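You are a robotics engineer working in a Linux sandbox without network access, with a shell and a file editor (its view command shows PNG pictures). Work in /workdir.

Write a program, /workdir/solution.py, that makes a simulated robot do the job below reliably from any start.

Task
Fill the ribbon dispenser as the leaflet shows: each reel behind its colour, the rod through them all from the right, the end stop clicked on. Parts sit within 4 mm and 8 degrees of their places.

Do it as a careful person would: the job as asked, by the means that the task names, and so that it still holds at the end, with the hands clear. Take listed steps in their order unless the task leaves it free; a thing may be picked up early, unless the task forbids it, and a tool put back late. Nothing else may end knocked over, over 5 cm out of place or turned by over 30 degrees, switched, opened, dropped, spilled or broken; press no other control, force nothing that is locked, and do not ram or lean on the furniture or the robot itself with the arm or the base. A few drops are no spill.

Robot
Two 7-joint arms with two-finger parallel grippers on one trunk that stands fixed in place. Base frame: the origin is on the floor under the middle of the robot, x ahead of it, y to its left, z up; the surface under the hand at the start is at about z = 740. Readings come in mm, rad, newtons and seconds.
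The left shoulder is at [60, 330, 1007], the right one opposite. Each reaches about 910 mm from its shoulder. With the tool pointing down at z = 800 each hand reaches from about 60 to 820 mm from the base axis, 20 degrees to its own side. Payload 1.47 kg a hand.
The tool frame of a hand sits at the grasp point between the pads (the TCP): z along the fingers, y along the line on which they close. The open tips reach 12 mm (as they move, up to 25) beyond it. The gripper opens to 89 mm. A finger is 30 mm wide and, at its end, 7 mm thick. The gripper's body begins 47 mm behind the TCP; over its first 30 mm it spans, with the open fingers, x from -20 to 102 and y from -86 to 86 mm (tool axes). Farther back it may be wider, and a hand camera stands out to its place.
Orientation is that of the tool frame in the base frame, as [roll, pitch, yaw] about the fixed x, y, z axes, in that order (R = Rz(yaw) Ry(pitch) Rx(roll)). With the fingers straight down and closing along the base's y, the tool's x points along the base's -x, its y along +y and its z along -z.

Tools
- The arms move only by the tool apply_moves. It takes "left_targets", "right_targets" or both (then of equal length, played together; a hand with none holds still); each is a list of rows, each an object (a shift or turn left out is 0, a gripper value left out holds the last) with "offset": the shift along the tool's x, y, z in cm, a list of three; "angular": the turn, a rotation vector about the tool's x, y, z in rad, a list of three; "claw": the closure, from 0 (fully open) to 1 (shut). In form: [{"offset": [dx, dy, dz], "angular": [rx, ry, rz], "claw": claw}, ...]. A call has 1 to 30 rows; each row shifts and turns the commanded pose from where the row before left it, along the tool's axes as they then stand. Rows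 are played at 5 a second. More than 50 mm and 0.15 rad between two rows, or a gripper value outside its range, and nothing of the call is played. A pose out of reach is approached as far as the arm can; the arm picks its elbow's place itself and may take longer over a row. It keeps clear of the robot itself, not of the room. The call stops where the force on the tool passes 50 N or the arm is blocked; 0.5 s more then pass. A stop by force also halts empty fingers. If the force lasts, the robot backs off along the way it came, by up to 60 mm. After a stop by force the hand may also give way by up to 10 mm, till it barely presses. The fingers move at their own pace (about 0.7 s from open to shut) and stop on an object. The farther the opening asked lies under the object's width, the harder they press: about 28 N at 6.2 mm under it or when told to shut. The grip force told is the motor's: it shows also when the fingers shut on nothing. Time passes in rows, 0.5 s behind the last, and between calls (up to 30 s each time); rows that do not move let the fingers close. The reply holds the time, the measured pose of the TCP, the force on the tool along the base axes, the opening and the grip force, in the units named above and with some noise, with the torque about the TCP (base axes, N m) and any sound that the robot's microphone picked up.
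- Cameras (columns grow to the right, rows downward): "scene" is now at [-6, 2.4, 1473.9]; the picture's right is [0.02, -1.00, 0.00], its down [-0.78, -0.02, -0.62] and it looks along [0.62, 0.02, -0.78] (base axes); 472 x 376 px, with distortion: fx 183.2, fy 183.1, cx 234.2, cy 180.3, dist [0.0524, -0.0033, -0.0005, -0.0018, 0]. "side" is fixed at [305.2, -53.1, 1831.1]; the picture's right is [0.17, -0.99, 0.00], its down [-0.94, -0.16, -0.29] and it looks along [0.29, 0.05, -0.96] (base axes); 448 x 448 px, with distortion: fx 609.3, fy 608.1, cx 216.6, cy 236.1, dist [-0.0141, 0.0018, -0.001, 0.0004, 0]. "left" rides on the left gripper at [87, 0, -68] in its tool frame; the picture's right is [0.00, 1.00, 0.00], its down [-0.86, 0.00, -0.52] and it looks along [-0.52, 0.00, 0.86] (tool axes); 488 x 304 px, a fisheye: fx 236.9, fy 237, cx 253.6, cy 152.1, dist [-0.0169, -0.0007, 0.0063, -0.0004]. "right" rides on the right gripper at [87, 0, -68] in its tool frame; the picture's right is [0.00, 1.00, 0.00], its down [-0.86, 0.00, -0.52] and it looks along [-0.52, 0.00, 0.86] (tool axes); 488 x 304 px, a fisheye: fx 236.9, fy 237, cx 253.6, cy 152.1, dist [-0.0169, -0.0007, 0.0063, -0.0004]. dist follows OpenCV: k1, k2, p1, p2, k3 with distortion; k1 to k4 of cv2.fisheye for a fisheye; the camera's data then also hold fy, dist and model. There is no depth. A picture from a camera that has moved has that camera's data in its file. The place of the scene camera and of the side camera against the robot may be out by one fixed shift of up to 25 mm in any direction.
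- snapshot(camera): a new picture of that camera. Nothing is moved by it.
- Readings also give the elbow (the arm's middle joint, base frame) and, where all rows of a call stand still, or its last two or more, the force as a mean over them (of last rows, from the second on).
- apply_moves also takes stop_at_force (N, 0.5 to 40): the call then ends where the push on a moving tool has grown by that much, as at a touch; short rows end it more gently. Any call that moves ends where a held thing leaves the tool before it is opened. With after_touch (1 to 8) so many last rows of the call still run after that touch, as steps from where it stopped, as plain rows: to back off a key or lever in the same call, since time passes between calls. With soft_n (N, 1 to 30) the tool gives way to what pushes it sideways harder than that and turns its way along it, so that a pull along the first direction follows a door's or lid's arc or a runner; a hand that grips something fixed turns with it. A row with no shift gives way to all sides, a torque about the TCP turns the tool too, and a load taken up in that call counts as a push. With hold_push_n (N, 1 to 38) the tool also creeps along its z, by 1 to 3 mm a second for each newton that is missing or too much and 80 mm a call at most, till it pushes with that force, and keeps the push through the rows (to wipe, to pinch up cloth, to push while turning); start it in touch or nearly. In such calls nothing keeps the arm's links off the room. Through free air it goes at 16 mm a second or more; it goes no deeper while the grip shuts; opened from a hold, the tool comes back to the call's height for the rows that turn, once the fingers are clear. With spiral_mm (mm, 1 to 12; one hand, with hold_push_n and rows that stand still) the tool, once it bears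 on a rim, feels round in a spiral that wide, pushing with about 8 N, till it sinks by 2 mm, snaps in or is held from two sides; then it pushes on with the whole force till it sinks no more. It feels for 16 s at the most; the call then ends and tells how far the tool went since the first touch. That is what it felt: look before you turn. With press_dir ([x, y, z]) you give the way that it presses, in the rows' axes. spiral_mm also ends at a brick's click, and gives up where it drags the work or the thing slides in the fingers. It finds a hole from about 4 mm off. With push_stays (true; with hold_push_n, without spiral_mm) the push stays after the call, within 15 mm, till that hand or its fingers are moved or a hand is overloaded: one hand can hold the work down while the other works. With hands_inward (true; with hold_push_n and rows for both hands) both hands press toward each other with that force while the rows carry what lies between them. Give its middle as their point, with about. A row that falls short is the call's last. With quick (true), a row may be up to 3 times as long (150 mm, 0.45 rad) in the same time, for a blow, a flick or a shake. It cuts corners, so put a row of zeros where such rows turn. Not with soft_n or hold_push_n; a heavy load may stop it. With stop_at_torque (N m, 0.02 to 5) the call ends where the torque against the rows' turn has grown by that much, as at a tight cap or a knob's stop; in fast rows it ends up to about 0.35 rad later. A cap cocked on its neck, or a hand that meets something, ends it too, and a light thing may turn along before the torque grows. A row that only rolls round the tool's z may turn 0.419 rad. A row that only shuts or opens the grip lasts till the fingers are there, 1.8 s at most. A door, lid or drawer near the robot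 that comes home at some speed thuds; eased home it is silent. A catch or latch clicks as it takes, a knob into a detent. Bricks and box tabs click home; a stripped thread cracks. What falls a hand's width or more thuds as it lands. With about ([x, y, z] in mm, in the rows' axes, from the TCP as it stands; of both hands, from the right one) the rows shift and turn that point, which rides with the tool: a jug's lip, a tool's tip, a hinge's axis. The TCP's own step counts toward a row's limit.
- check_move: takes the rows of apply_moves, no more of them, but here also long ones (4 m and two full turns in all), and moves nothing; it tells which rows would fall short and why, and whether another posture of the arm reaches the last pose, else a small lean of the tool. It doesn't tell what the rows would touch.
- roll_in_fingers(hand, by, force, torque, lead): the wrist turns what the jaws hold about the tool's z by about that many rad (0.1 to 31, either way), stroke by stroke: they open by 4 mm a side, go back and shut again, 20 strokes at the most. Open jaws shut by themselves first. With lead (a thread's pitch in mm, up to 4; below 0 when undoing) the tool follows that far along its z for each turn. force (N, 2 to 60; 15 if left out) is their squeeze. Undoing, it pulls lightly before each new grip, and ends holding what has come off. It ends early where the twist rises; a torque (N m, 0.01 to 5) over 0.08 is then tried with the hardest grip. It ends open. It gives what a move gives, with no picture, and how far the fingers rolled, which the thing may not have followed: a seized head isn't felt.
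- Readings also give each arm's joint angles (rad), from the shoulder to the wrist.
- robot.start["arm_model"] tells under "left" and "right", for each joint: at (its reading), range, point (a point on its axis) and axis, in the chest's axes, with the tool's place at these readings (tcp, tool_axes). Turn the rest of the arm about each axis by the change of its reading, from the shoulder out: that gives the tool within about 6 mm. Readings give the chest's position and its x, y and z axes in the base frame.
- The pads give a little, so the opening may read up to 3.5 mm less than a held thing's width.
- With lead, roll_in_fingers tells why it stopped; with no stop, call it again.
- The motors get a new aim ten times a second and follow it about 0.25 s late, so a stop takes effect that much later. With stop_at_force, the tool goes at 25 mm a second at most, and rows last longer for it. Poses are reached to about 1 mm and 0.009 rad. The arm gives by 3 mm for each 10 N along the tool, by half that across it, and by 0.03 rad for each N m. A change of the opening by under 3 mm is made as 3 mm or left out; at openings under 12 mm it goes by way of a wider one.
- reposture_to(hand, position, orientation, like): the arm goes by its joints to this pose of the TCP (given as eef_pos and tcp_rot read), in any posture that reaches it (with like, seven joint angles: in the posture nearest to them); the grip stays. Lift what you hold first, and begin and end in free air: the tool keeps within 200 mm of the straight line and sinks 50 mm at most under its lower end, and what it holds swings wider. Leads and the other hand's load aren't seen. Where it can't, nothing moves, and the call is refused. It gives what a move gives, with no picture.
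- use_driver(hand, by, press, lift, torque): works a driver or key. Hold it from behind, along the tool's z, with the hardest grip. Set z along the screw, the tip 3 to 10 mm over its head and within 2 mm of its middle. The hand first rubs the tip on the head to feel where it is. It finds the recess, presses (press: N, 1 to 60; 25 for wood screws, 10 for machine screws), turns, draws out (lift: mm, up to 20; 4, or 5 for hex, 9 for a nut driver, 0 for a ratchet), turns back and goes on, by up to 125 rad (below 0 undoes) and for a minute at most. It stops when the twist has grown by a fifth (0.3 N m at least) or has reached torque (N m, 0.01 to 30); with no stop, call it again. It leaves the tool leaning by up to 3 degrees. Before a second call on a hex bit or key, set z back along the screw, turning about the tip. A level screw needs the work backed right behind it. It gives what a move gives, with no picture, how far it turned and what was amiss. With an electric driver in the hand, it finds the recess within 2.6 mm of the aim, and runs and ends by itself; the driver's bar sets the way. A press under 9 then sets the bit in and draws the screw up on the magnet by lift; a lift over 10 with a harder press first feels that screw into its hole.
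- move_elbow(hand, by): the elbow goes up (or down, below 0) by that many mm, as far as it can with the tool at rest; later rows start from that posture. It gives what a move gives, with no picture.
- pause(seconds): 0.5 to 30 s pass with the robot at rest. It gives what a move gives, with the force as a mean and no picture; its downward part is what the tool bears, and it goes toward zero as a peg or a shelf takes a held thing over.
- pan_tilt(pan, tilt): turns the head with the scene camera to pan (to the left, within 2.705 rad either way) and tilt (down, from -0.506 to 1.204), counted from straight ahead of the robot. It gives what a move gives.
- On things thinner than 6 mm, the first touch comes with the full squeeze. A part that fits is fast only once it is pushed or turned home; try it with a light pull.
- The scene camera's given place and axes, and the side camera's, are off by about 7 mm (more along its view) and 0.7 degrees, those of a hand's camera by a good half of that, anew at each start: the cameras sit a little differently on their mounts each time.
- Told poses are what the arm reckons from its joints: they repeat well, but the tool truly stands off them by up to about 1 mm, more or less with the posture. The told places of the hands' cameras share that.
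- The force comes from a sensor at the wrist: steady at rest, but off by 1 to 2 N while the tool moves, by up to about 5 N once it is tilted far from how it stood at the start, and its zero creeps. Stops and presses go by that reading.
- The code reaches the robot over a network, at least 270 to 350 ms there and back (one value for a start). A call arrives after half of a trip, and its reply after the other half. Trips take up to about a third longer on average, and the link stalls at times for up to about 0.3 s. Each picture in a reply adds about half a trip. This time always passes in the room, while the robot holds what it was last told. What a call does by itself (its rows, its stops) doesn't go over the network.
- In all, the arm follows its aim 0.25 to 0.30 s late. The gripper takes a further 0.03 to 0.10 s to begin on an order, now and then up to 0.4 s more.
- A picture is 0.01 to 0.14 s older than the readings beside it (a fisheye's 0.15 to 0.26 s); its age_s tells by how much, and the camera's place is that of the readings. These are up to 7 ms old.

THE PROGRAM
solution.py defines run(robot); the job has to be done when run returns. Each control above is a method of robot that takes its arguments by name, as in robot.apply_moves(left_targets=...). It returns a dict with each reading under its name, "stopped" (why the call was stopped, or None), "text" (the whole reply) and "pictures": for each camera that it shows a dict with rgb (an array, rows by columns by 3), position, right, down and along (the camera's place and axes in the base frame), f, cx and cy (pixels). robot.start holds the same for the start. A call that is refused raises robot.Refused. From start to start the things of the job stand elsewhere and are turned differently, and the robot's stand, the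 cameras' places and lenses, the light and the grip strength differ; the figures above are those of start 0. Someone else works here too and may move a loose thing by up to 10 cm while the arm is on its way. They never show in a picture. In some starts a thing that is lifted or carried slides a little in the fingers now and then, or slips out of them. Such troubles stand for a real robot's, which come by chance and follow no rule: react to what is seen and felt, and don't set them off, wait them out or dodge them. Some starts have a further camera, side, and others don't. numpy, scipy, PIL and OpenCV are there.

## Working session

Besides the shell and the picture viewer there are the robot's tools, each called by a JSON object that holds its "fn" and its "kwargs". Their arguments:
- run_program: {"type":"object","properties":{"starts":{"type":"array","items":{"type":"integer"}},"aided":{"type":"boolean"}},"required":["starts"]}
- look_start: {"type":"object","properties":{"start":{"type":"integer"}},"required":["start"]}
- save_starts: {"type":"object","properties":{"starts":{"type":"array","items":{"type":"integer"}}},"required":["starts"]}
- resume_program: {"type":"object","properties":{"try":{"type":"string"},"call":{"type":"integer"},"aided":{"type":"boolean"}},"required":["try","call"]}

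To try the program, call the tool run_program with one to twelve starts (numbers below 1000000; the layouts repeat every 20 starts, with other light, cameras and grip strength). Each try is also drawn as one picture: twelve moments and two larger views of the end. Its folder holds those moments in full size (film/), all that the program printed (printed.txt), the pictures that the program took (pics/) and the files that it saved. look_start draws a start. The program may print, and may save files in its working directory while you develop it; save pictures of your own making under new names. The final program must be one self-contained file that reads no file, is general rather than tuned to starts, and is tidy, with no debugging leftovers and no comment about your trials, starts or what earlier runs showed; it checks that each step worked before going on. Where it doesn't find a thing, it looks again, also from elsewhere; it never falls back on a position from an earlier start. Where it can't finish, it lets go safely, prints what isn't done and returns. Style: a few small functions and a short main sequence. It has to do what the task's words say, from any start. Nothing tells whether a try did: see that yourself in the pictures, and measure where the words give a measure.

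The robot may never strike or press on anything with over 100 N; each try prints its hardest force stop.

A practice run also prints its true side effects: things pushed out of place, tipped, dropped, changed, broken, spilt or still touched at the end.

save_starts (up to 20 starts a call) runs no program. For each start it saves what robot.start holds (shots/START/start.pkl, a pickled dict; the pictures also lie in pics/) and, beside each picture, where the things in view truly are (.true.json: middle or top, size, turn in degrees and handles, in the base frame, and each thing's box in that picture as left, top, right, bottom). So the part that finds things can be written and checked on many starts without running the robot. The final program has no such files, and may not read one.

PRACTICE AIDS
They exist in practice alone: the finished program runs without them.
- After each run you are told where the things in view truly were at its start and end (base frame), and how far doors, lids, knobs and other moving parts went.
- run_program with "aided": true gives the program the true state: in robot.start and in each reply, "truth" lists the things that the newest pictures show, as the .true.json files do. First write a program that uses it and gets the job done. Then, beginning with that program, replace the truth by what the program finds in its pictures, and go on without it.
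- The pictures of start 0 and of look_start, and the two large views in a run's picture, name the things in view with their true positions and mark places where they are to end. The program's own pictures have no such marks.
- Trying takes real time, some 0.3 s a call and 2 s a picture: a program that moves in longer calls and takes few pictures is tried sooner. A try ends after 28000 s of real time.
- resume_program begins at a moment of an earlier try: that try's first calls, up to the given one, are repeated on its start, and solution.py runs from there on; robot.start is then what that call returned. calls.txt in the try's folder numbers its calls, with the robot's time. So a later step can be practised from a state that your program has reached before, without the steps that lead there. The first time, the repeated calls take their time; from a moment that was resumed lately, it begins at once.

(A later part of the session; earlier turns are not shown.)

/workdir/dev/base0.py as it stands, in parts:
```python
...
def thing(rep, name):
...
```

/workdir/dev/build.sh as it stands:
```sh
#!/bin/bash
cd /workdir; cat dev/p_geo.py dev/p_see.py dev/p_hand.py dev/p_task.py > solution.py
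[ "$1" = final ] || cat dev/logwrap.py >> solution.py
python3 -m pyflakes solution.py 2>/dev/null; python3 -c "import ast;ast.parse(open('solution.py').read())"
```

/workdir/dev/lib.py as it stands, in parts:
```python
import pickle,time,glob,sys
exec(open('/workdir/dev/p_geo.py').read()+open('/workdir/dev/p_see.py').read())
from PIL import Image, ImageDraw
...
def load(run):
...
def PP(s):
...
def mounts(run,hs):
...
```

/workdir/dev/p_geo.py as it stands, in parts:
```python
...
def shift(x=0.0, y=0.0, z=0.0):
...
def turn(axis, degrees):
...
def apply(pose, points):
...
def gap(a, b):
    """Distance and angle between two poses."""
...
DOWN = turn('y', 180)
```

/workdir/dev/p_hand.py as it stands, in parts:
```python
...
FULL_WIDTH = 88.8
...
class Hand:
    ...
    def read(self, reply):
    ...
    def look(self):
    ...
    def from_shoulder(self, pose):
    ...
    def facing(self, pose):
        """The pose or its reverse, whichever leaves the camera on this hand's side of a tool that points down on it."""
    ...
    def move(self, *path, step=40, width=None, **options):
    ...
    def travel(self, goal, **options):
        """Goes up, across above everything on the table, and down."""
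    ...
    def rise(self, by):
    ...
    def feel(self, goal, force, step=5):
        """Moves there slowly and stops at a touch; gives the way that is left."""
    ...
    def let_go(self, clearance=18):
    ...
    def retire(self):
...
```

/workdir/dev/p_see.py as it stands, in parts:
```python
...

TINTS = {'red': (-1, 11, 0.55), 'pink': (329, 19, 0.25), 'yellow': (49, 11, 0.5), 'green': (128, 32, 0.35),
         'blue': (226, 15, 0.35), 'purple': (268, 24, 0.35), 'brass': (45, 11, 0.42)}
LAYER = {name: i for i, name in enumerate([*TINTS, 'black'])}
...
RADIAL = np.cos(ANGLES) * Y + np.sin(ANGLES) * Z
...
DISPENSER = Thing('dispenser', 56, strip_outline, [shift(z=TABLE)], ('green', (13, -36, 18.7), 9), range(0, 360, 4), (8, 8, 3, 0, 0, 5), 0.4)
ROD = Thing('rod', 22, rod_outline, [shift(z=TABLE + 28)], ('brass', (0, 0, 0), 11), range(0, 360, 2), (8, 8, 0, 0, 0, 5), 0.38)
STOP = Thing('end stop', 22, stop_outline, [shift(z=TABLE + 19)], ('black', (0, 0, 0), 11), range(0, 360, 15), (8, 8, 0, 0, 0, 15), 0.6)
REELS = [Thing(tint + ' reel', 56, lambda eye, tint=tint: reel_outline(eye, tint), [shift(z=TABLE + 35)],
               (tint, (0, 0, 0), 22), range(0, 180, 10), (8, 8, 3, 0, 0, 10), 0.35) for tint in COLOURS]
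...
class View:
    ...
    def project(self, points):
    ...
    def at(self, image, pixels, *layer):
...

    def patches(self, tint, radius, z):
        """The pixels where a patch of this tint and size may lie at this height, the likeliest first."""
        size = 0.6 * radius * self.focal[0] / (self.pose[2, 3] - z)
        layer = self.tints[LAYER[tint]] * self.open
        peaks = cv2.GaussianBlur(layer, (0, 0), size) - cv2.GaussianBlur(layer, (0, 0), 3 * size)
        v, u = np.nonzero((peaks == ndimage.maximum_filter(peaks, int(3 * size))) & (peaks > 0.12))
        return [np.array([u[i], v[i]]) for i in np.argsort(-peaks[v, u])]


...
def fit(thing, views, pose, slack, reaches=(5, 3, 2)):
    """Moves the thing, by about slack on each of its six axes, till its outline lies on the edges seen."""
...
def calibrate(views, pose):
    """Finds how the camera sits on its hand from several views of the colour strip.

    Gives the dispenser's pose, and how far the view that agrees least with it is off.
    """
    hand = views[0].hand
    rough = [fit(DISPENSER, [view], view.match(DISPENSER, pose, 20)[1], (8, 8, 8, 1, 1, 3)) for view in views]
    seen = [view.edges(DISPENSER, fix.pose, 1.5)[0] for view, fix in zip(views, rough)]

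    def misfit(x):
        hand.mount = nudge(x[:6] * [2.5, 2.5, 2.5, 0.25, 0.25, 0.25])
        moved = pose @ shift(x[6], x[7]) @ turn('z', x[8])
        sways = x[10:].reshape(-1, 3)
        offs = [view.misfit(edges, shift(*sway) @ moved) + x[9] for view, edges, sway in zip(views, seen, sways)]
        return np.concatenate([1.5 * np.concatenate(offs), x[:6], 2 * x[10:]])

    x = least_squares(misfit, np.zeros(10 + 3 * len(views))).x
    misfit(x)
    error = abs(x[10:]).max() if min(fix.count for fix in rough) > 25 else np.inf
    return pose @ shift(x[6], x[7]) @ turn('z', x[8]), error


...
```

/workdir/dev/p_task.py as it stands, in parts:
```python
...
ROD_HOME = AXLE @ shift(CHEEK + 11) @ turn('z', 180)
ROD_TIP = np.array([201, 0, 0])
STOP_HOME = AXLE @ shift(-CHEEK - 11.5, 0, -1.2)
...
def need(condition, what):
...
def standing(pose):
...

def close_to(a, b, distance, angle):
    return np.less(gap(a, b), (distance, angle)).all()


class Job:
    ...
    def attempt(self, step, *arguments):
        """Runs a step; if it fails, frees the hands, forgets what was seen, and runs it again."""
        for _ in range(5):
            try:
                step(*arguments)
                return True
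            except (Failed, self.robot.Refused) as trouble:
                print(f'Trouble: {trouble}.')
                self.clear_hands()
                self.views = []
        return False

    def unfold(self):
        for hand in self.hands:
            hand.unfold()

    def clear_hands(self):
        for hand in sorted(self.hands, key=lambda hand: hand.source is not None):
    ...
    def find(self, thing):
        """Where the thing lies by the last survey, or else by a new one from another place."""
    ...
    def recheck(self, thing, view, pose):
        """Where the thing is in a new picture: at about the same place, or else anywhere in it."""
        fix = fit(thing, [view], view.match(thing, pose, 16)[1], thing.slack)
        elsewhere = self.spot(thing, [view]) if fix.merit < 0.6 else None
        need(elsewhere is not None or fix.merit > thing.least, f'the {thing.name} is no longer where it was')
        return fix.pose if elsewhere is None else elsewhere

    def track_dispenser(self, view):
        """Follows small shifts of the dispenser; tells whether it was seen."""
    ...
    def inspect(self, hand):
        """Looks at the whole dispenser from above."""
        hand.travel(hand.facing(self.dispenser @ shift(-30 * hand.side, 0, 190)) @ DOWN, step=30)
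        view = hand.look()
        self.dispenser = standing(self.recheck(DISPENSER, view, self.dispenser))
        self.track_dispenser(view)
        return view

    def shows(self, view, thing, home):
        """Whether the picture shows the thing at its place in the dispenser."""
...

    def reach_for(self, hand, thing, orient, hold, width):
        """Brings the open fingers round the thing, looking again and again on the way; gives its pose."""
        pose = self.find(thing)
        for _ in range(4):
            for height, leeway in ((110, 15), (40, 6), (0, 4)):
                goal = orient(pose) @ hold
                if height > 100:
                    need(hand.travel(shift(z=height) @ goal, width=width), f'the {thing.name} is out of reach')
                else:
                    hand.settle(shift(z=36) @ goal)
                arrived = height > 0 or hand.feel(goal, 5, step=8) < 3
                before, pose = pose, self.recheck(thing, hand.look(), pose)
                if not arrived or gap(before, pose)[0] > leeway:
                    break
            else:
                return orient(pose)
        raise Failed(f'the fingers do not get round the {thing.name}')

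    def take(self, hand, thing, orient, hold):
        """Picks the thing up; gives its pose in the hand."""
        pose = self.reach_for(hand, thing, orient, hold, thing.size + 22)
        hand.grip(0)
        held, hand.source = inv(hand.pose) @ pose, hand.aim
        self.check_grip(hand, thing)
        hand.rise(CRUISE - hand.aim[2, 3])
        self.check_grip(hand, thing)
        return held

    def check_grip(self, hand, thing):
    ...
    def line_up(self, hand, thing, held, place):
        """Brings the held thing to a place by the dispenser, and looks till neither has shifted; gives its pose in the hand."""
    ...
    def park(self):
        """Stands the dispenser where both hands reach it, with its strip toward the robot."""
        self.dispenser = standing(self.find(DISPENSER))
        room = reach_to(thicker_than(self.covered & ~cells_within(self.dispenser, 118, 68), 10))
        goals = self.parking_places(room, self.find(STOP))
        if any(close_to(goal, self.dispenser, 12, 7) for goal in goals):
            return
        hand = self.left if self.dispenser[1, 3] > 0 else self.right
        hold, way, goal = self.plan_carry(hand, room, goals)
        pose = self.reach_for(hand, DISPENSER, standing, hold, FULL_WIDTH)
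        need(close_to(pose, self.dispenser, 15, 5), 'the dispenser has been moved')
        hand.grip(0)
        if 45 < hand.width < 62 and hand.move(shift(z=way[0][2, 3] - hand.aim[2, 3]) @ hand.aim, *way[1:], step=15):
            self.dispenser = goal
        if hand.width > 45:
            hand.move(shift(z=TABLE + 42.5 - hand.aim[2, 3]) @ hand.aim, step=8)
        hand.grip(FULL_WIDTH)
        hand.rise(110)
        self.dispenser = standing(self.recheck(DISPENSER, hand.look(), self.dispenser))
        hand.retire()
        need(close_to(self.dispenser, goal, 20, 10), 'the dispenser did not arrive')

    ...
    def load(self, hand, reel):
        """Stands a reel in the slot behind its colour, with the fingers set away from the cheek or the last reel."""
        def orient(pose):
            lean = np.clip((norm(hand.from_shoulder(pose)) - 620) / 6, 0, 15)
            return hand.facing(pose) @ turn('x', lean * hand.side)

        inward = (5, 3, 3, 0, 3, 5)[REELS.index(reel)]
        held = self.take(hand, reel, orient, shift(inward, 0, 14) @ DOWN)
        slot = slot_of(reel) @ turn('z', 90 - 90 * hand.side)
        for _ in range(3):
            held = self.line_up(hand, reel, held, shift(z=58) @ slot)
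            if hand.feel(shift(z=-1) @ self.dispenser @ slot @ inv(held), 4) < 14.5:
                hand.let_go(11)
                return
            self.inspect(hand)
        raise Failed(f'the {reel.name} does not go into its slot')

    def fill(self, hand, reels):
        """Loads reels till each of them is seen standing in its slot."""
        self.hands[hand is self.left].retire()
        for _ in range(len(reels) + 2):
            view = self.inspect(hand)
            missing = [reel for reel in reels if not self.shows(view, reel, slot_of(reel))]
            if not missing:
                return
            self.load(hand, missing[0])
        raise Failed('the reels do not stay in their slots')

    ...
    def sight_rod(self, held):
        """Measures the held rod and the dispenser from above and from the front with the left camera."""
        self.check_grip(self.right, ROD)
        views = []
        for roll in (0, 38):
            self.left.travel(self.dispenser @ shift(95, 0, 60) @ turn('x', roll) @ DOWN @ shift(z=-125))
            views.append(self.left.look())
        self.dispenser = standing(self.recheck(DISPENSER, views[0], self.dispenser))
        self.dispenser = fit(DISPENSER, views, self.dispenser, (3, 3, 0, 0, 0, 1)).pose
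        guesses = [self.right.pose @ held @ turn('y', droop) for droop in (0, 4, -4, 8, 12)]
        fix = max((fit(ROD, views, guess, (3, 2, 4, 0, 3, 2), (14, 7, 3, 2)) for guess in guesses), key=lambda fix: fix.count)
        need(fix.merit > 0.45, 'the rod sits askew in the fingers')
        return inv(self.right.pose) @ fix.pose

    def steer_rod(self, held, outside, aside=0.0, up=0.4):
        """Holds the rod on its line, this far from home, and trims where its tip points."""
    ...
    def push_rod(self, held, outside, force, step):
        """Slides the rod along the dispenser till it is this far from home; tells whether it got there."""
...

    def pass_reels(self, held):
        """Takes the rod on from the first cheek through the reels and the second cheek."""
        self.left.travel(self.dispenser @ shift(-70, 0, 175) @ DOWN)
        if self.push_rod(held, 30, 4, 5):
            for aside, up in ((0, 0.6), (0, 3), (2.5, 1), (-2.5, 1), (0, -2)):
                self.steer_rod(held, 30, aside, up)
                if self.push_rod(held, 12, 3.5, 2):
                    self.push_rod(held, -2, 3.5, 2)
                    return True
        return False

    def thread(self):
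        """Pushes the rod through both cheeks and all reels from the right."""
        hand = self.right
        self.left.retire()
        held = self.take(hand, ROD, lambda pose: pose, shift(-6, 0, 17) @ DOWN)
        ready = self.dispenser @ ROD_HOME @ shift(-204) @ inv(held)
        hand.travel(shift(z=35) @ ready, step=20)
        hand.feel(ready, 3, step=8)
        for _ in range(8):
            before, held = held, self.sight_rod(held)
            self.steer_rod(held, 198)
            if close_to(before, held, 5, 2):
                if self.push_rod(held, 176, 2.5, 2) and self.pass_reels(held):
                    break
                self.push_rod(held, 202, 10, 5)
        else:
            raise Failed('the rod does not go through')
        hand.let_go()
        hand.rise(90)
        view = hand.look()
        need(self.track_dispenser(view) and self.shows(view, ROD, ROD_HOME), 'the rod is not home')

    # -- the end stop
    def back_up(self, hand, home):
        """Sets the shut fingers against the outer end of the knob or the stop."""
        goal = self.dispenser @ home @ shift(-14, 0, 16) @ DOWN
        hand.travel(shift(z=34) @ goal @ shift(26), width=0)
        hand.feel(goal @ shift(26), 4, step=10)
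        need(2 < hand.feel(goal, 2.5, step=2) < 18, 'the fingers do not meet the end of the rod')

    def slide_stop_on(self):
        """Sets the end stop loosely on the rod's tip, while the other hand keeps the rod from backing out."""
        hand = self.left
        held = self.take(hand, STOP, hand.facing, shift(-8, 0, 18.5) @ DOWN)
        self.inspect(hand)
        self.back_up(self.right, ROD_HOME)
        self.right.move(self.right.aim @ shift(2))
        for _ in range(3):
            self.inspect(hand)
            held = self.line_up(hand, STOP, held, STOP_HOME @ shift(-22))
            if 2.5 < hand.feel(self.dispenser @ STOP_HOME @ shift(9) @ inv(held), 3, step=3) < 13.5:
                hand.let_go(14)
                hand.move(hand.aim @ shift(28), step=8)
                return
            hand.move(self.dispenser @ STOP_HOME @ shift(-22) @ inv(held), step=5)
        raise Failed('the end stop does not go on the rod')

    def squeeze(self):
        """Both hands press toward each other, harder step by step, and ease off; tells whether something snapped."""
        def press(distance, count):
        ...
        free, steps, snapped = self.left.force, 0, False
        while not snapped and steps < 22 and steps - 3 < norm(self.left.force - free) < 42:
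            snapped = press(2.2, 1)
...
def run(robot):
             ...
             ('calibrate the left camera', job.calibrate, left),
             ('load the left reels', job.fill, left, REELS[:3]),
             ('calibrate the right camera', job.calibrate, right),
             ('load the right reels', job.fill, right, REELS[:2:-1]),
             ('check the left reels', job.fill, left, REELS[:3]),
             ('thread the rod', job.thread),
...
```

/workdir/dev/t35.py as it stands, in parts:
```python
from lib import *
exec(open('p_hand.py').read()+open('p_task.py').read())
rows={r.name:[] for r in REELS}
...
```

View /workdir/v/a.png

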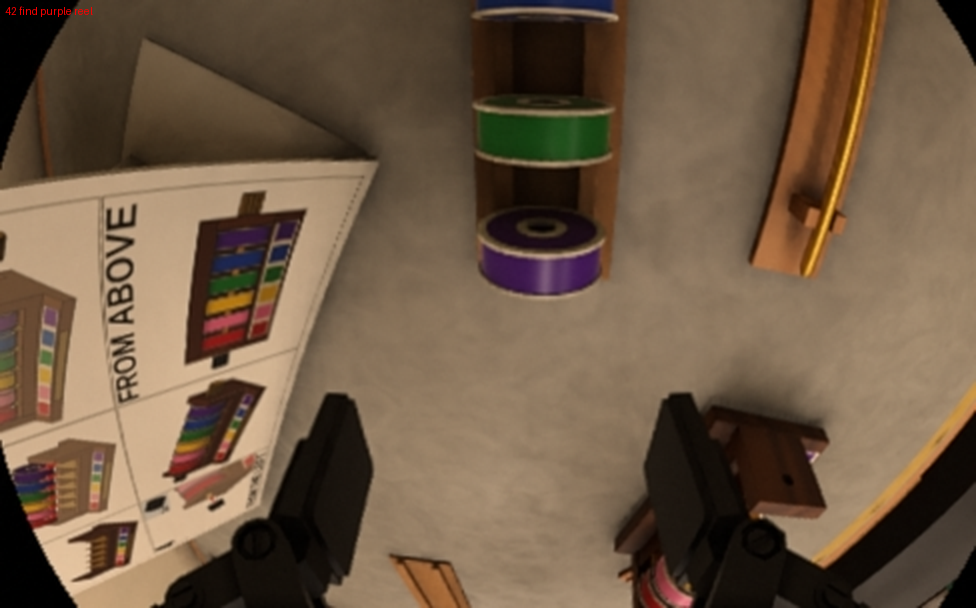

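```bash
cd /workdir/dev; cat > t36.py <<'EOF'
from lib import *
def old(rgb):
    grey = (rgb.min(2) > 0.7 * rgb.max(2)) & (rgb.max(2) > 0.5 * np.median(rgb)); return np.median(rgb[grey], axis=0)
def new(rgb):
    w=np.median(rgb,axis=(0,1))
    for _ in range(2):
        s=rgb/w; w=np.median(rgb[(s.min(2) > 0.8 * s.max(2)) & (s.max(2) > 0.5)],axis=0)
    return w
for run in sys.argv[1:]:
    L=pickle.load(open(f'/workdir/runs/{run}/log.pkl','rb')); out=[]
    for cam in ('left','right'):
        R=[cv2.GaussianBlur(e['pic']['rgb'].astype(np.float32), (0, 0), 0.7)[::2,::2] for e in L if e['cam']==cam]
        for f in (old,new):
            W=np.array([f(r) for r in R]); q=W[:,2]/W[:,0]; out.append('%.2f %.2f %.2f'%(q.min(),np.median(q),q.max()))
    print(run[4:].ljust(8),' | '.join(out))
EOF
python3 t36.py $(cd ../runs; ls -d 013_* 012_*)
```

```text
start10  0.88 0.91 0.92 | 0.88 0.91 0.92 | 0.85 0.87 0.87 | 0.84 0.87 0.87
start11  0.81 0.84 0.85 | 0.51 0.84 0.85 | 0.85 0.87 0.91 | 0.85 0.87 0.91
start4   0.87 0.89 0.90 | 0.66 0.89 0.90 | 0.92 0.94 0.96 | 0.75 0.95 0.96
start5   0.71 0.72 0.73 | 0.67 0.71 0.72 | 0.79 0.81 0.83 | 0.78 0.81 0.84
start6   0.72 0.73 0.74 | 0.70 0.71 0.72 | 0.77 0.79 0.80 | 0.75 0.79 0.80
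start7   0.94 0.99 0.99 | 0.93 0.99 0.99 | 0.87 0.92 0.94 | 0.70 0.92 0.94
start8   0.87 0.90 0.90 | 0.66 0.90 0.91 | 0.88 0.89 0.94 | 0.88 0.89 0.94
start9   0.91 0.93 0.95 | 0.58 0.93 0.95 | 0.96 1.00 1.02 | 0.97 1.01 1.02
start12  0.93 0.98 1.00 | 0.95 0.98 1.00 | 0.88 0.92 0.93 | 0.88 0.92 0.93
start13  0.85 0.88 0.89 | 0.85 0.88 0.89 | 0.88 0.90 0.91 | 0.88 0.90 0.91
start14  0.82 0.85 0.86 | 0.62 0.85 0.86 | 0.80 0.82 0.83 | 0.79 0.82 0.83
start15  0.79 0.82 0.82 | 0.79 0.81 0.82 | 0.78 0.82 0.84 | 0.75 0.82 0.84
start16  0.76 0.77 0.79 | 0.73 0.76 0.79 | 0.78 0.79 0.81 | 0.49 0.79 0.81
start17  0.76 0.77 0.78 | 0.75 0.77 0.78 | 0.79 0.81 0.83 | 0.78 0.81 0.82
start18  0.96 0.99 1.00 | 0.97 0.99 1.00 | 0.88 0.91 0.92 | 0.68 0.91 0.92
start39  0.87 0.91 0.92 | 0.87 0.91 0.92 | 0.83 0.86 0.87 | 0.63 0.86 0.87
start44  0.79 0.82 0.83 | 0.79 0.81 0.83 | 0.80 0.82 0.83 | 0.79 0.82 0.83
start45  0.83 0.86 0.88 | 0.66 0.86 0.88 | 0.88 0.90 0.92 | 0.88 0.90 0.92
start47  0.82 0.85 0.86 | 0.83 0.85 0.86 | 0.70 0.75 0.82 | 0.49 0.66 0.67
start51  0.84 0.87 0.89 | 0.70 0.87 0.89 | 0.80 0.83 0.85 | 0.80 0.83 0.85
```

```bash
cd /workdir/dev; python3 - <<'EOF'
import re
s=open('t36.py').read()
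s=re.sub(r"def new\(rgb\):.*?return w\n","""def new(rgb):
    w=np.ones(3)
    for least in (0.55,0.8):
        s=rgb/w; w=np.median(rgb[(s.min(2) > least * s.max(2)) & (s.max(2) > 0.5*np.median(s))],axis=0)
    return w
""",s,flags=re.S)
open('t36.py','w').write(s)
EOF
python3 t36.py $(cd ../runs; ls -d 013_* 012_*)
```

```text
start10  0.88 0.91 0.92 | 0.88 0.91 0.92 | 0.85 0.87 0.87 | 0.84 0.86 0.87
start11  0.81 0.84 0.85 | 0.81 0.84 0.85 | 0.85 0.87 0.91 | 0.85 0.87 0.91
start4   0.87 0.89 0.90 | 0.87 0.89 0.90 | 0.92 0.94 0.96 | 0.92 0.94 0.96
start5   0.71 0.72 0.73 | 0.67 0.71 0.72 | 0.79 0.81 0.83 | 0.78 0.80 0.83
start6   0.72 0.73 0.74 | 0.69 0.71 0.72 | 0.77 0.79 0.80 | 0.75 0.79 0.80
start7   0.94 0.99 0.99 | 0.94 0.99 0.99 | 0.87 0.92 0.94 | 0.87 0.92 0.94
start8   0.87 0.90 0.90 | 0.87 0.90 0.90 | 0.88 0.89 0.94 | 0.88 0.89 0.94
start9   0.91 0.93 0.95 | 0.91 0.93 0.95 | 0.96 1.00 1.02 | 0.97 1.01 1.02
start12  0.93 0.98 1.00 | 0.94 0.98 1.00 | 0.88 0.92 0.93 | 0.88 0.92 0.93
start13  0.85 0.88 0.89 | 0.85 0.88 0.89 | 0.88 0.90 0.91 | 0.88 0.90 0.91
start14  0.82 0.85 0.86 | 0.82 0.85 0.86 | 0.80 0.82 0.83 | 0.79 0.81 0.83
start15  0.79 0.82 0.82 | 0.78 0.81 0.82 | 0.78 0.82 0.84 | 0.75 0.82 0.84
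start16  0.76 0.77 0.79 | 0.73 0.76 0.79 | 0.78 0.79 0.81 | 0.77 0.79 0.81
start17  0.76 0.77 0.78 | 0.75 0.77 0.78 | 0.79 0.81 0.83 | 0.78 0.81 0.82
start18  0.96 0.99 1.00 | 0.97 0.99 1.00 | 0.88 0.91 0.92 | 0.88 0.91 0.92
start39  0.87 0.91 0.92 | 0.87 0.91 0.92 | 0.83 0.86 0.87 | 0.83 0.86 0.87
start44  0.79 0.82 0.83 | 0.79 0.81 0.83 | 0.80 0.82 0.83 | 0.79 0.82 0.83
start45  0.83 0.86 0.88 | 0.83 0.86 0.88 | 0.88 0.90 0.92 | 0.88 0.90 0.92
start47  0.82 0.85 0.86 | 0.82 0.85 0.86 | 0.70 0.75 0.82 | 0.64 0.65 0.67
start51  0.84 0.87 0.89 | 0.84 0.87 0.89 | 0.80 0.83 0.85 | 0.80 0.83 0.85
```

```bash
cd /workdir/dev; cp p_task.py old_task_013.py; python3 - <<'EOF'
def sub(fn, pairs):
    s=open(fn).read()
    for a,b in pairs:
        assert s.count(a)==1,(fn,a,s.count(a))
        s=s.replace(a,b)
    open(fn,'w').write(s)

sub('p_see.py',[
("""        grey = (rgb.min(2) > 0.7 * rgb.max(2)) & (rgb.max(2) > 0.5 * np.median(rgb))
        rgb /= np.median(rgb[grey], axis=0)
""","""        for greyness in (0.55, 0.8):
            rgb /= np.median(rgb[(rgb.min(2) > greyness * rgb.max(2)) & (rgb.max(2) > 0.5 * np.median(rgb))], axis=0)
"""),
("'pink': (329, 19, 0.25)","'pink': (332, 18, 0.25)"),
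("'purple': (268, 24, 0.35)","'purple': (276, 30, 0.35)"),
("""    def patches(self, tint, radius, z):""",
"""    def shows_bore(self, pose):
        \"\"\"Whether the end of the stop that faces this camera is its open one.\"\"\"
        middle, rim = (np.median(self.at(self.value, self.project(apply(pose, radius * RADIAL - 11 * X)))) for radius in (1.5, 7))
        return middle < 0.55 * rim

    def patches(self, tint, radius, z):"""),
])

sub('p_task.py',[
("""def close_to(""","""def like(pose, other):
    \"\"\"The pose or its reverse, whichever is nearer to the other.\"\"\"
    return min(pose, pose @ turn('z', 180), key=lambda each: gap(each, other)[1])


def close_to("""),
("""        return fix.pose if elsewhere is None else elsewhere
""","""        pose = like(fix.pose if elsewhere is None else elsewhere, pose)
        return standing(pose) if thing is DISPENSER else pose
"""),
("""        self.dispenser = standing(self.recheck(DISPENSER, view, self.dispenser))
        self.track""","""        self.dispenser = self.recheck(DISPENSER, view, self.dispenser)
        self.track"""),
("""    def reach_for(self, hand, thing, orient, hold, width):
        \"\"\"Brings the open fingers round the thing, looking again and again on the way; gives its pose.\"\"\"
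        pose = self.find(thing)
        for _ in range(4):
            for height, leeway in ((110, 15), (40, 6), (0, 4)):
                goal = orient(pose) @ hold
""","""    def reach_for(self, hand, thing, pose, hold):
        \"\"\"Brings the open fingers round the thing, looking again and again on the way; gives its pose.\"\"\"
        width = FULL_WIDTH if thing is DISPENSER else thing.size + 22
        for _ in range(4):
            for height, leeway in ((110, 15), (40, 6), (0, 4)):
                goal = pose @ hold
"""),
("                return orient(pose)\n","                return pose\n"),
("""    def take(self, hand, thing, orient, hold):
        \"\"\"Picks the thing up; gives its pose in the hand.\"\"\"
        pose = self.reach_for(hand, thing, orient, hold, thing.size + 22)
""","""    def pick_up(self, hand, thing, pose):
        \"\"\"Grips and lifts the thing that lies between the fingers; gives its pose in the hand.\"\"\"
"""),
("pose = self.reach_for(hand, DISPENSER, standing, hold, FULL_WIDTH)","pose = self.reach_for(hand, DISPENSER, self.dispenser, hold)"),
("self.dispenser = standing(self.recheck(DISPENSER, hand.look(), self.dispenser))","self.dispenser = self.recheck(DISPENSER, hand.look(), self.dispenser)"),
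("""        views = []
        for yaw, pitch, roll in ((0, 0, 0), (-35, 20, 0), (0, 0, 25), (35, 20, 0), (0, -15, 0)):
            strip = hand.facing(self.dispenser @ shift(0, -36, 19))
            hand.travel(strip @ turn('z', yaw) @ turn('x', roll * hand.side) @ turn('y', -pitch) @ DOWN @ shift(z=-135))
            views.append(hand.look())
        pose, error = calibrate(views, self.dispenser)
        need(error < 0.7,""","""        strip, views = hand.facing(self.dispenser @ shift(0, -36, 19)), []
        for along, yaw, roll, distance in ((-30, 0, 0, 105), (90, 0, 0, 135), (0, 30, 0, 165), (0, 0, 30, 115), (0, -90, 0, 125), (0, -170, 0, 115)):
            hand.move(strip @ shift(along) @ turn('z', yaw * hand.side) @ turn('x', roll * hand.side) @ DOWN @ shift(z=-distance))
            views.append(hand.look())
        pose, error = calibrate(views, self.dispenser)
        need(error < 2.5,"""),
("""        def orient(pose):
            lean = np.clip((norm(hand.from_shoulder(pose)) - 620) / 6, 0, 15)
            return hand.facing(pose) @ turn('x', lean * hand.side)

        inward = (5, 3, 3, 0, 3, 5)[REELS.index(reel)]
        held = self.take(hand, reel, orient, shift(inward, 0, 14) @ DOWN)
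""","""        pose = hand.facing(self.find(reel))
        lean = turn('x', np.clip((norm(hand.from_shoulder(pose)) - 620) / 6, 0, 15) * hand.side)
        inward = (5, 3, 3, 0, 3, 5)[REELS.index(reel)]
        held = self.pick_up(hand, reel, self.reach_for(hand, reel, pose, lean @ shift(inward, 0, 14) @ DOWN) @ lean)
"""),
("self.hands[hand is self.left].retire()","(self.right if hand is self.left else self.left).retire()"),
("""        self.dispenser = standing(self.recheck(DISPENSER, views[0], self.dispenser))
        self.dispenser = fit(DISPENSER, views, self.dispenser, (3, 3, 0, 0, 0, 1)).pose
""","""        dispenser = fit(DISPENSER, views, self.recheck(DISPENSER, views[0], self.dispenser), (3, 3, 0, 0, 0, 1)).pose
"""),
("""        return inv(self.right.pose) @ fix.pose

    def steer""","""        seen = inv(self.right.pose) @ fix.pose
        held = shift(seen[0, 3], 0, seen[2, 3]) @ turn('y', np.degrees(np.arctan2(-seen[2, 0], seen[0, 0])))
        # The pads centre the rod, so a sideways error of its tip is the camera's and holds for the dispenser too.
        self.dispenser = shift(*apply(self.right.pose @ held - fix.pose, ROD_TIP)) @ dispenser
        return held

    def steer"""),
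("""    def pass_reels(self, held):
        \"\"\"Takes the rod on from the first cheek through the reels and the second cheek.\"\"\"
        self.left.travel(self.dispenser @ shift(-70, 0, 175) @ DOWN)
        if self.push_rod(held, 30, 4, 5):
""","""    def pass_reels(self, held, free):
        \"\"\"Takes the rod on from the first cheek through the reels, giving way where the cheek pushes it aside.\"\"\"
        hand, across = self.right, self.dispenser[:3, 1]
        for _ in range(6):
            arrived = self.push_rod(held, 30, 4, 5)
            load = (hand.force - free) @ across
            if abs(load) > 0.8:
                self.dispenser = shift(*0.8 * load * across) @ self.dispenser
                hand.move(shift(*0.8 * load * across) @ hand.aim)
                hand.aim = hand.pose
            if arrived or abs(load) <= 0.8:
                return arrived
        return False

    def pass_cheek(self, held):
        \"\"\"Feels for the hole in the second cheek and takes the rod home.\"\"\"
        for aside, up in ((0, 0.6), (0, 3), (2.5, 1), (-2.5, 1), (0, -2)):
            self.steer_rod(held, 30, aside, up)
            if self.push_rod(held, 12, 3.5, 2):
                self.push_rod(held, -2, 3.5, 2)
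                return True
        return False
@@@"""),
("""@@@            for aside, up in ((0, 0.6), (0, 3), (2.5, 1), (-2.5, 1), (0, -2)):
                self.steer_rod(held, 30, aside, up)
                if self.push_rod(held, 12, 3.5, 2):
                    self.push_rod(held, -2, 3.5, 2)
                    return True
        return False
""",""),
("held = self.take(hand, ROD, lambda pose: pose, shift(-6, 0, 17) @ DOWN)","held = self.pick_up(hand, ROD, self.reach_for(hand, ROD, self.find(ROD), shift(-6, 0, 17) @ DOWN))"),
("""                if self.push_rod(held, 176, 2.5, 2) and self.pass_reels(held):
                    break
""","""                self.left.travel(self.dispenser @ shift(-70, 0, 175) @ DOWN)
                free = hand.force
                if self.push_rod(held, 176, 2.5, 2) and self.pass_reels(held, free) and self.pass_cheek(held):
                    break
"""),
("""        hand.let_go()
        hand.rise(90)
        view = hand.look()
        need(self.track_dispenser(view) and self.shows(view, ROD, ROD_HOME), 'the rod is not home')
""","""        self.check_grip(hand, ROD)
        hand.let_go()
        hand.move(hand.aim @ shift(5), step=5)
        hand.rise(90)
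"""),
("""        hand.travel(shift(z=34) @ goal @ shift(26), width=0)
        hand.feel(goal @ shift(26), 4, step=10)
        need(2 < hand.feel(goal, 2.5, step=2) < 18,""","""        hand.travel(shift(z=34) @ goal @ shift(42), width=0)
        hand.feel(goal @ shift(42), 4, step=10)
        need(3 < hand.feel(goal, 2.5, step=2) < 18,"""),
("""        held = self.take(hand, STOP, hand.facing, shift(-8, 0, 18.5) @ DOWN)
""","""        hold = shift(-8, 0, 18.5) @ DOWN
        pose = self.reach_for(hand, STOP, hand.facing(self.find(STOP)), hold)
        if hand.look().shows_bore(pose):
            pose = self.reach_for(hand, STOP, pose @ turn('z', 180), hold)
        held = self.pick_up(hand, STOP, pose)
"""),
("""        for _ in range(3):
            self.inspect(hand)
            held = self.line_up(hand, STOP, held, STOP_HOME @ shift(-22))
            if 2.5 < hand.feel(self.dispenser @ STOP_HOME @ shift(9) @ inv(held), 3, step=3) < 13.5:
""","""        for aside, up in ((0, 0), (0, 0), (2.5, 0), (-2.5, 0), (0, 2), (0, -2)):
            self.inspect(hand)
            home = STOP_HOME @ shift(0, aside, up)
            held = self.line_up(hand, STOP, held, home @ shift(-22))
            if 2.5 < hand.feel(self.dispenser @ home @ shift(9) @ inv(held), 3, step=3) < 13.5:
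"""),
("hand.move(self.dispenser @ STOP_HOME @ shift(-22) @ inv(held), step=5)","hand.move(self.dispenser @ home @ shift(-22) @ inv(held), step=5)"),
("norm(self.left.force - free) < 42:","norm(self.left.force - free) < 47:"),
("""             ('load the left reels', job.fill, left, REELS[:3]),
             ('calibrate the right camera', job.calibrate, right),
""","""             ('calibrate the right camera', job.calibrate, right),
             ('load the left reels', job.fill, left, REELS[:3]),
"""),
])
EOF
cat > t30b.py <<'EOF'
from lib import *
exec(open('p_hand.py').read()+open('p_task.py').read())
for run in sys.argv[1:]:
    t=open(f'/workdir/runs/{run}/trace.txt').read(); L,hs=load(run); mounts(run,hs); out=[]
    for m in re.finditer(r'pic (\d+) find end stop\n\s+fit end stop \((.*?)\) ([\d.]+)/(\d+)',t):
        v=L[int(m.group(1))]['view']; P=PP(m.group(2))
        if apply(inv(P),v.pose[:3,3])[0]>0: P=P@turn('z',180)
        mid,rim=(np.median(v.at(v.value,v.project(apply(P,-11*X+r*RADIAL)))) for r in (1.5,7))
        out.append('%.2f'%(mid/rim))
    print(run[4:],*out[:9])
EOF
python3 t30b.py $(cd ../runs; ls -d 013_* 012_*); grep -n -A12 ">> squeeze" ../runs/013_start1[45]/trace.txt | cut -c1-220 | head -40
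```

```text
start10 0.90 1.01 1.03
start11 0.88 1.02 1.03
start4
start5 0.89 1.01 1.09
start6 0.86 0.93 1.04
start7 0.75 1.01 1.13
start8 0.91 1.02 1.08
start9 0.84 1.02 1.08
start12
start13 0.14 0.09 0.23
start14 0.82 1.07 1.12
start15 0.79 1.04 1.07
start16 0.86 0.98 1.04
start17 0.60 0.84 0.92
start18 0.90 0.97 1.10
start39 0.89 1.01 1.14
start44 0.74 0.88 1.07
start45 0.87 1.10 0.95
start47
start51 0.82 0.99 1.14
../runs/013_start14/trace.txt:568:>> squeeze
../runs/013_start14/trace.txt-569-#278 t=500.5 apply l[4] p=[457.0, 221.7, 815.3] F=[0.4, 4.2, 0.1] w=0.0 g=22.3 r[4] p=[448.9, -32.2, 816.1] F=[-0.7, -3.8, 1.0] w=0.0 g=21.8  
../runs/013_start14/trace.txt-570-#279 t=502.2 apply l[4] p=[457.0, 221.6, 815.3] F=[-0.1, 7.5, 0.7] w=0.0 g=22.1 r[4] p=[449.3, -32.1, 816.1] F=[-1.3, -7.2, 2.5] w=0.0 g=21.4  
../runs/013_start14/trace.txt-571-#280 t=503.8 apply l[4] p=[456.9, 221.5, 815.3] F=[0.6, 11.4, 0.9] w=0.0 g=22.0 r[4] p=[449.7, -31.9, 816.0] F=[-1.6, -10.4, 3.6] w=0.0 g=21.7  
../runs/013_start14/trace.txt-572-#281 t=505.4 apply l[4] p=[457.0, 221.5, 815.3] F=[-0.2, 14.8, 1.6] w=0.0 g=22.1 r[4] p=[449.7, -31.9, 816.1] F=[-2.2, -15.0, 5.2] w=0.0 g=22.0  
../runs/013_start14/trace.txt-573-#282 t=507.0 apply l[4] p=[456.9, 221.4, 815.4] F=[0.4, 18.7, 1.6] w=0.0 g=21.9 r[4] p=[449.8, -31.8, 816.1] F=[-4.3, -18.9, 7.2] w=0.0 g=21.9  
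../runs/013_start14/trace.txt-574-#283 t=508.6 apply l[4] p=[456.9, 221.3, 815.4] F=[-0.4, 22.1, 2.5] w=0.0 g=22.0 r[4] p=[449.8, -31.7, 816.1] F=[-4.3, -21.8, 8.1] w=0.0 g=21.7  
../runs/013_start14/trace.txt-575-#284 t=510.3 apply l[4] p=[456.9, 221.3, 815.4] F=[0.3, 26.0, 2.5] w=0.0 g=21.7 r[4] p=[449.8, -31.7, 816.2] F=[-6.3, -25.9, 9.9] w=0.0 g=21.7  
../runs/013_start14/trace.txt-576-#285 t=511.9 apply l[4] p=[457.0, 220.9, 815.2] F=[-1.7, 31.4, 4.0] w=0.0 g=22.0 r[4] p=[449.8, -31.6, 816.2] F=[-6.2, -28.8, 10.8] w=0.0 g=22.1  
../runs/013_start14/trace.txt-577-#286 t=513.6 apply l[4] p=[457.0, 220.8, 815.3] F=[-0.9, 35.3, 4.0] w=0.0 g=22.0 r[4] p=[449.9, -31.5, 816.2] F=[-8.5, -32.7, 12.5] w=0.0 g=22.0  
../runs/013_start14/trace.txt-578-#287 t=515.2 apply l[4] p=[457.0, 220.8, 815.3] F=[-3.1, 39.1, 7.3] w=0.0 g=22.0 r[4] p=[450.0, -31.4, 816.2] F=[-10.6, -36.7, 14.5] w=0.0 g=21.8  
../runs/013_start14/trace.txt-579-#288 t=516.8 apply l[4] p=[457.3, 220.8, 816.0] F=[-2.4, 43.0, 8.2] w=0.0 g=21.3 r[4] p=[450.4, -30.6, 816.3] F=[-10.5, -38.8, 15.1] w=0.0 g=22.1  heard: snap
../runs/013_start14/trace.txt-580-#289 t=520.5 apply l[14] p=[457.7, 221.7, 814.9] F=[-0.1, 0.4, 0.3] w=0.0 g=22.3 r[14] p=[448.4, -32.2, 816.0] F=[0.3, 0.0, 0.0] w=0.0 g=22.7  
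--
../runs/013_start15/trace.txt:640:>> squeeze
../runs/013_start15/trace.txt-641-#316 t=611.1 apply l[4] p=[519.0, 152.4, 814.8] F=[-0.5, 3.4, 0.7] w=0.0 g=22.3 r[4] p=[512.2, -101.0, 814.3] F=[-0.4, -2.4, 0.5] w=0.0 g=21.9  
../runs/013_start15/trace.txt-642-#317 t=612.9 apply l[4] p=[518.7, 152.4, 814.8] F=[-0.1, 5.8, 0.9] w=0.0 g=21.6 r[4] p=[512.6, -100.9, 814.4] F=[-1.0, -5.8, 1.3] w=0.0 g=22.3  
../runs/013_start15/trace.txt-643-#318 t=614.6 apply l[4] p=[518.9, 152.3, 814.8] F=[-0.5, 9.7, 1.6] w=0.0 g=22.3 r[4] p=[513.1, -100.8, 814.3] F=[-1.3, -8.5, 2.1] w=0.0 g=21.8  
../runs/013_start15/trace.txt-644-#319 t=616.4 apply l[4] p=[519.0, 152.3, 814.9] F=[-0.8, 12.3, 2.1] w=0.0 g=21.6 r[4] p=[513.7, -100.6, 814.4] F=[-1.7, -11.6, 3.0] w=0.0 g=22.1  
../runs/013_start15/trace.txt-645-#320 t=618.1 apply l[4] p=[519.2, 152.2, 814.9] F=[-1.4, 14.8, 2.6] w=0.0 g=22.6 r[4] p=[513.7, -100.6, 814.4] F=[-1.6, -14.3, 3.6] w=0.0 g=22.1  
../runs/013_start15/trace.txt-646-#321 t=619.9 apply l[4] p=[519.0, 152.1, 814.9] F=[-0.4, 17.4, 2.3] w=0.0 g=22.5 r[4] p=[513.7, -100.5, 814.4] F=[-5.0, -19.6, 6.3] w=0.0 g=22.0  
../runs/013_start15/trace.txt-647-#322 t=621.8 apply l[4] p=[519.2, 152.0, 814.9] F=[-2.7, 20.2, 3.5] w=0.0 g=22.2 r[4] p=[513.7, -100.5, 814.4] F=[-5.7, -22.7, 7.0] w=0.0 g=21.7  
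../runs/013_start15/trace.txt-648-#323 t=623.5 apply l[4] p=[519.1, 152.0, 815.0] F=[-1.6, 22.7, 3.5] w=0.0 g=21.9 r[4] p=[513.8, -100.4, 814.4] F=[-6.7, -25.7, 8.3] w=0.0 g=21.7  
../runs/013_start15/trace.txt-649-#324 t=625.2 apply l[4] p=[519.1, 151.9, 815.0] F=[-2.3, 25.4, 4.0] w=0.0 g=22.5 r[4] p=[513.8, -100.4, 814.5] F=[-7.4, -28.5, 9.1] w=0.0 g=21.9  
../runs/013_start15/trace.txt-650-#325 t=627.0 apply l[4] p=[519.1, 151.9, 815.1] F=[-3.7, 29.5, 5.1] w=0.0 g=21.7 r[4] p=[513.9, -100.3, 814.5] F=[-8.0, -31.4, 10.0] w=0.0 g=21.9  
../runs/013_start15/trace.txt-651-#326 t=628.8 apply l[4] p=[519.0, 151.9, 815.1] F=[-4.5, 32.5, 5.8] w=0.0 g=21.4 r[4] p=[513.9, -100.2, 814.5] F=[-8.9, -34.5, 11.0] w=0.0 g=21.7  
../runs/013_start15/trace.txt-652-#327 t=630.6 apply l[4] p=[518.7, 151.8, 815.5] F=[-5.1, 35.3, 6.4] w=0.0 g=21.8 r[4] p=[514.4, -99.6, 814.8] F=[-9.9, -37.8, 12.3] w=0.0 g=22.1  heard: snap
```

```bash
cd /workdir/dev; python3 - <<'EOF'
s=open('p_task.py').read()
a="""            for hand in self.hands:
                hand.read(reply)
"""
b="""            for hand in self.hands:
                hand.read(reply)
                hand.aim = hand.pose
"""
assert a in s
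open('p_task.py','w').write(s.replace(a,b))
EOF
./build.sh; python3 t11.py 2>&1 | tail -5; sed -n '/def sight_rod/,/def back_up/p' p_task.py
```

```text
    def sight_rod(self, held):
        """Measures the held rod and the dispenser from above and from the front with the left camera."""
        self.check_grip(self.right, ROD)
        views = []
        for roll in (0, 38):
            self.left.travel(self.dispenser @ shift(95, 0, 60) @ turn('x', roll) @ DOWN @ shift(z=-125))
            views.append(self.left.look())
        dispenser = fit(DISPENSER, views, self.recheck(DISPENSER, views[0], self.dispenser), (3, 3, 0, 0, 0, 1)).pose
        guesses = [self.right.pose @ held @ turn('y', droop) for droop in (0, 4, -4, 8, 12)]
        fix = max((fit(ROD, views, guess, (3, 2, 4, 0, 3, 2), (14, 7, 3, 2)) for guess in guesses), key=lambda fix: fix.count)
        need(fix.merit > 0.45, 'the rod sits askew in the fingers')
        seen = inv(self.right.pose) @ fix.pose
        held = shift(seen[0, 3], 0, seen[2, 3]) @ turn('y', np.degrees(np.arctan2(-seen[2, 0], seen[0, 0])))
        # The pads centre the rod, so a sideways error of its tip is the camera's and holds for the dispenser too.
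        self.dispenser = shift(*apply(self.right.pose @ held - fix.pose, ROD_TIP)) @ dispenser
        return held

    def steer_rod(self, held, outside, aside=0.0, up=0.4):
        """Holds the rod on its line, this far from home, and trims where its tip points."""
        hand = self.right
        rod = self.dispenser @ ROD_HOME @ shift(-outside) @ nudge(np.degrees([0, 0, 0, 0, -up, aside]) / ROD_TIP[0])
        hand.settle(rod @ inv(held), step=10)
        for _ in range(3):
            miss = (apply(inv(rod) @ hand.pose @ held, ROD_TIP) - ROD_TIP) * [0, 1, 1]
            if norm(miss) > 0.8:
                hand.move(shift(*rod[:3, :3] @ -miss) @ hand.aim)

    def push_rod(self, held, outside, force, step):
        """Slides the rod along the dispenser till it is this far from home; tells whether it got there."""
        way = apply(inv(self.dispenser @ ROD_HOME) @ self.right.pose, held[:3, 3])[0] + outside
        return self.right.feel(shift(*self.dispenser[:3, 0] * way) @ self.right.aim, force, step) < 4

    def pass_reels(self, held, free):
        """Takes the rod on from the first cheek through the reels, giving way where the cheek pushes it aside."""
        hand, across = self.right, self.dispenser[:3, 1]
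        for _ in range(6):
            arrived = self.push_rod(held, 30, 4, 5)
            load = (hand.force - free) @ across
            if abs(load) > 0.8:
                self.dispenser = shift(*0.8 * load * across) @ self.dispenser
                hand.move(shift(*0.8 * load * across) @ hand.aim)
                hand.aim = hand.pose
            if arrived or abs(load) <= 0.8:
                return arrived
        return False

    def pass_cheek(self, held):
        """Feels for the hole in the second cheek and takes the rod home."""
        for aside, up in ((0, 0.6), (0, 3), (2.5, 1), (-2.5, 1), (0, -2)):
            self.steer_rod(held, 30, aside, up)
            if self.push_rod(held, 12, 3.5, 2):
                self.push_rod(held, -2, 3.5, 2)
                return True
        return False

    def thread(self):
        """Pushes the rod through both cheeks and all reels from the right."""
        hand = self.right
        self.left.retire()
        held = self.pick_up(hand, ROD, self.reach_for(hand, ROD, self.find(ROD), shift(-6, 0, 17) @ DOWN))
        ready = self.dispenser @ ROD_HOME @ shift(-204) @ inv(held)
        hand.travel(shift(z=35) @ ready, step=20)
        hand.feel(ready, 3, step=8)
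        for _ in range(8):
            before, held = held, self.sight_rod(held)
            self.steer_rod(held, 198)
            if close_to(before, held, 5, 2):
                self.left.travel(self.dispenser @ shift(-70, 0, 175) @ DOWN)
                free = hand.force
                if self.push_rod(held, 176, 2.5, 2) and self.pass_reels(held, free) and self.pass_cheek(held):
                    break
                self.push_rod(held, 202, 10, 5)
        else:
            raise Failed('the rod does not go through')
        self.check_grip(hand, ROD)
        hand.let_go()
        hand.move(hand.aim @ shift(5), step=5)
        hand.rise(90)

    # -- the end stop

    def back_up(self, hand, home):
```

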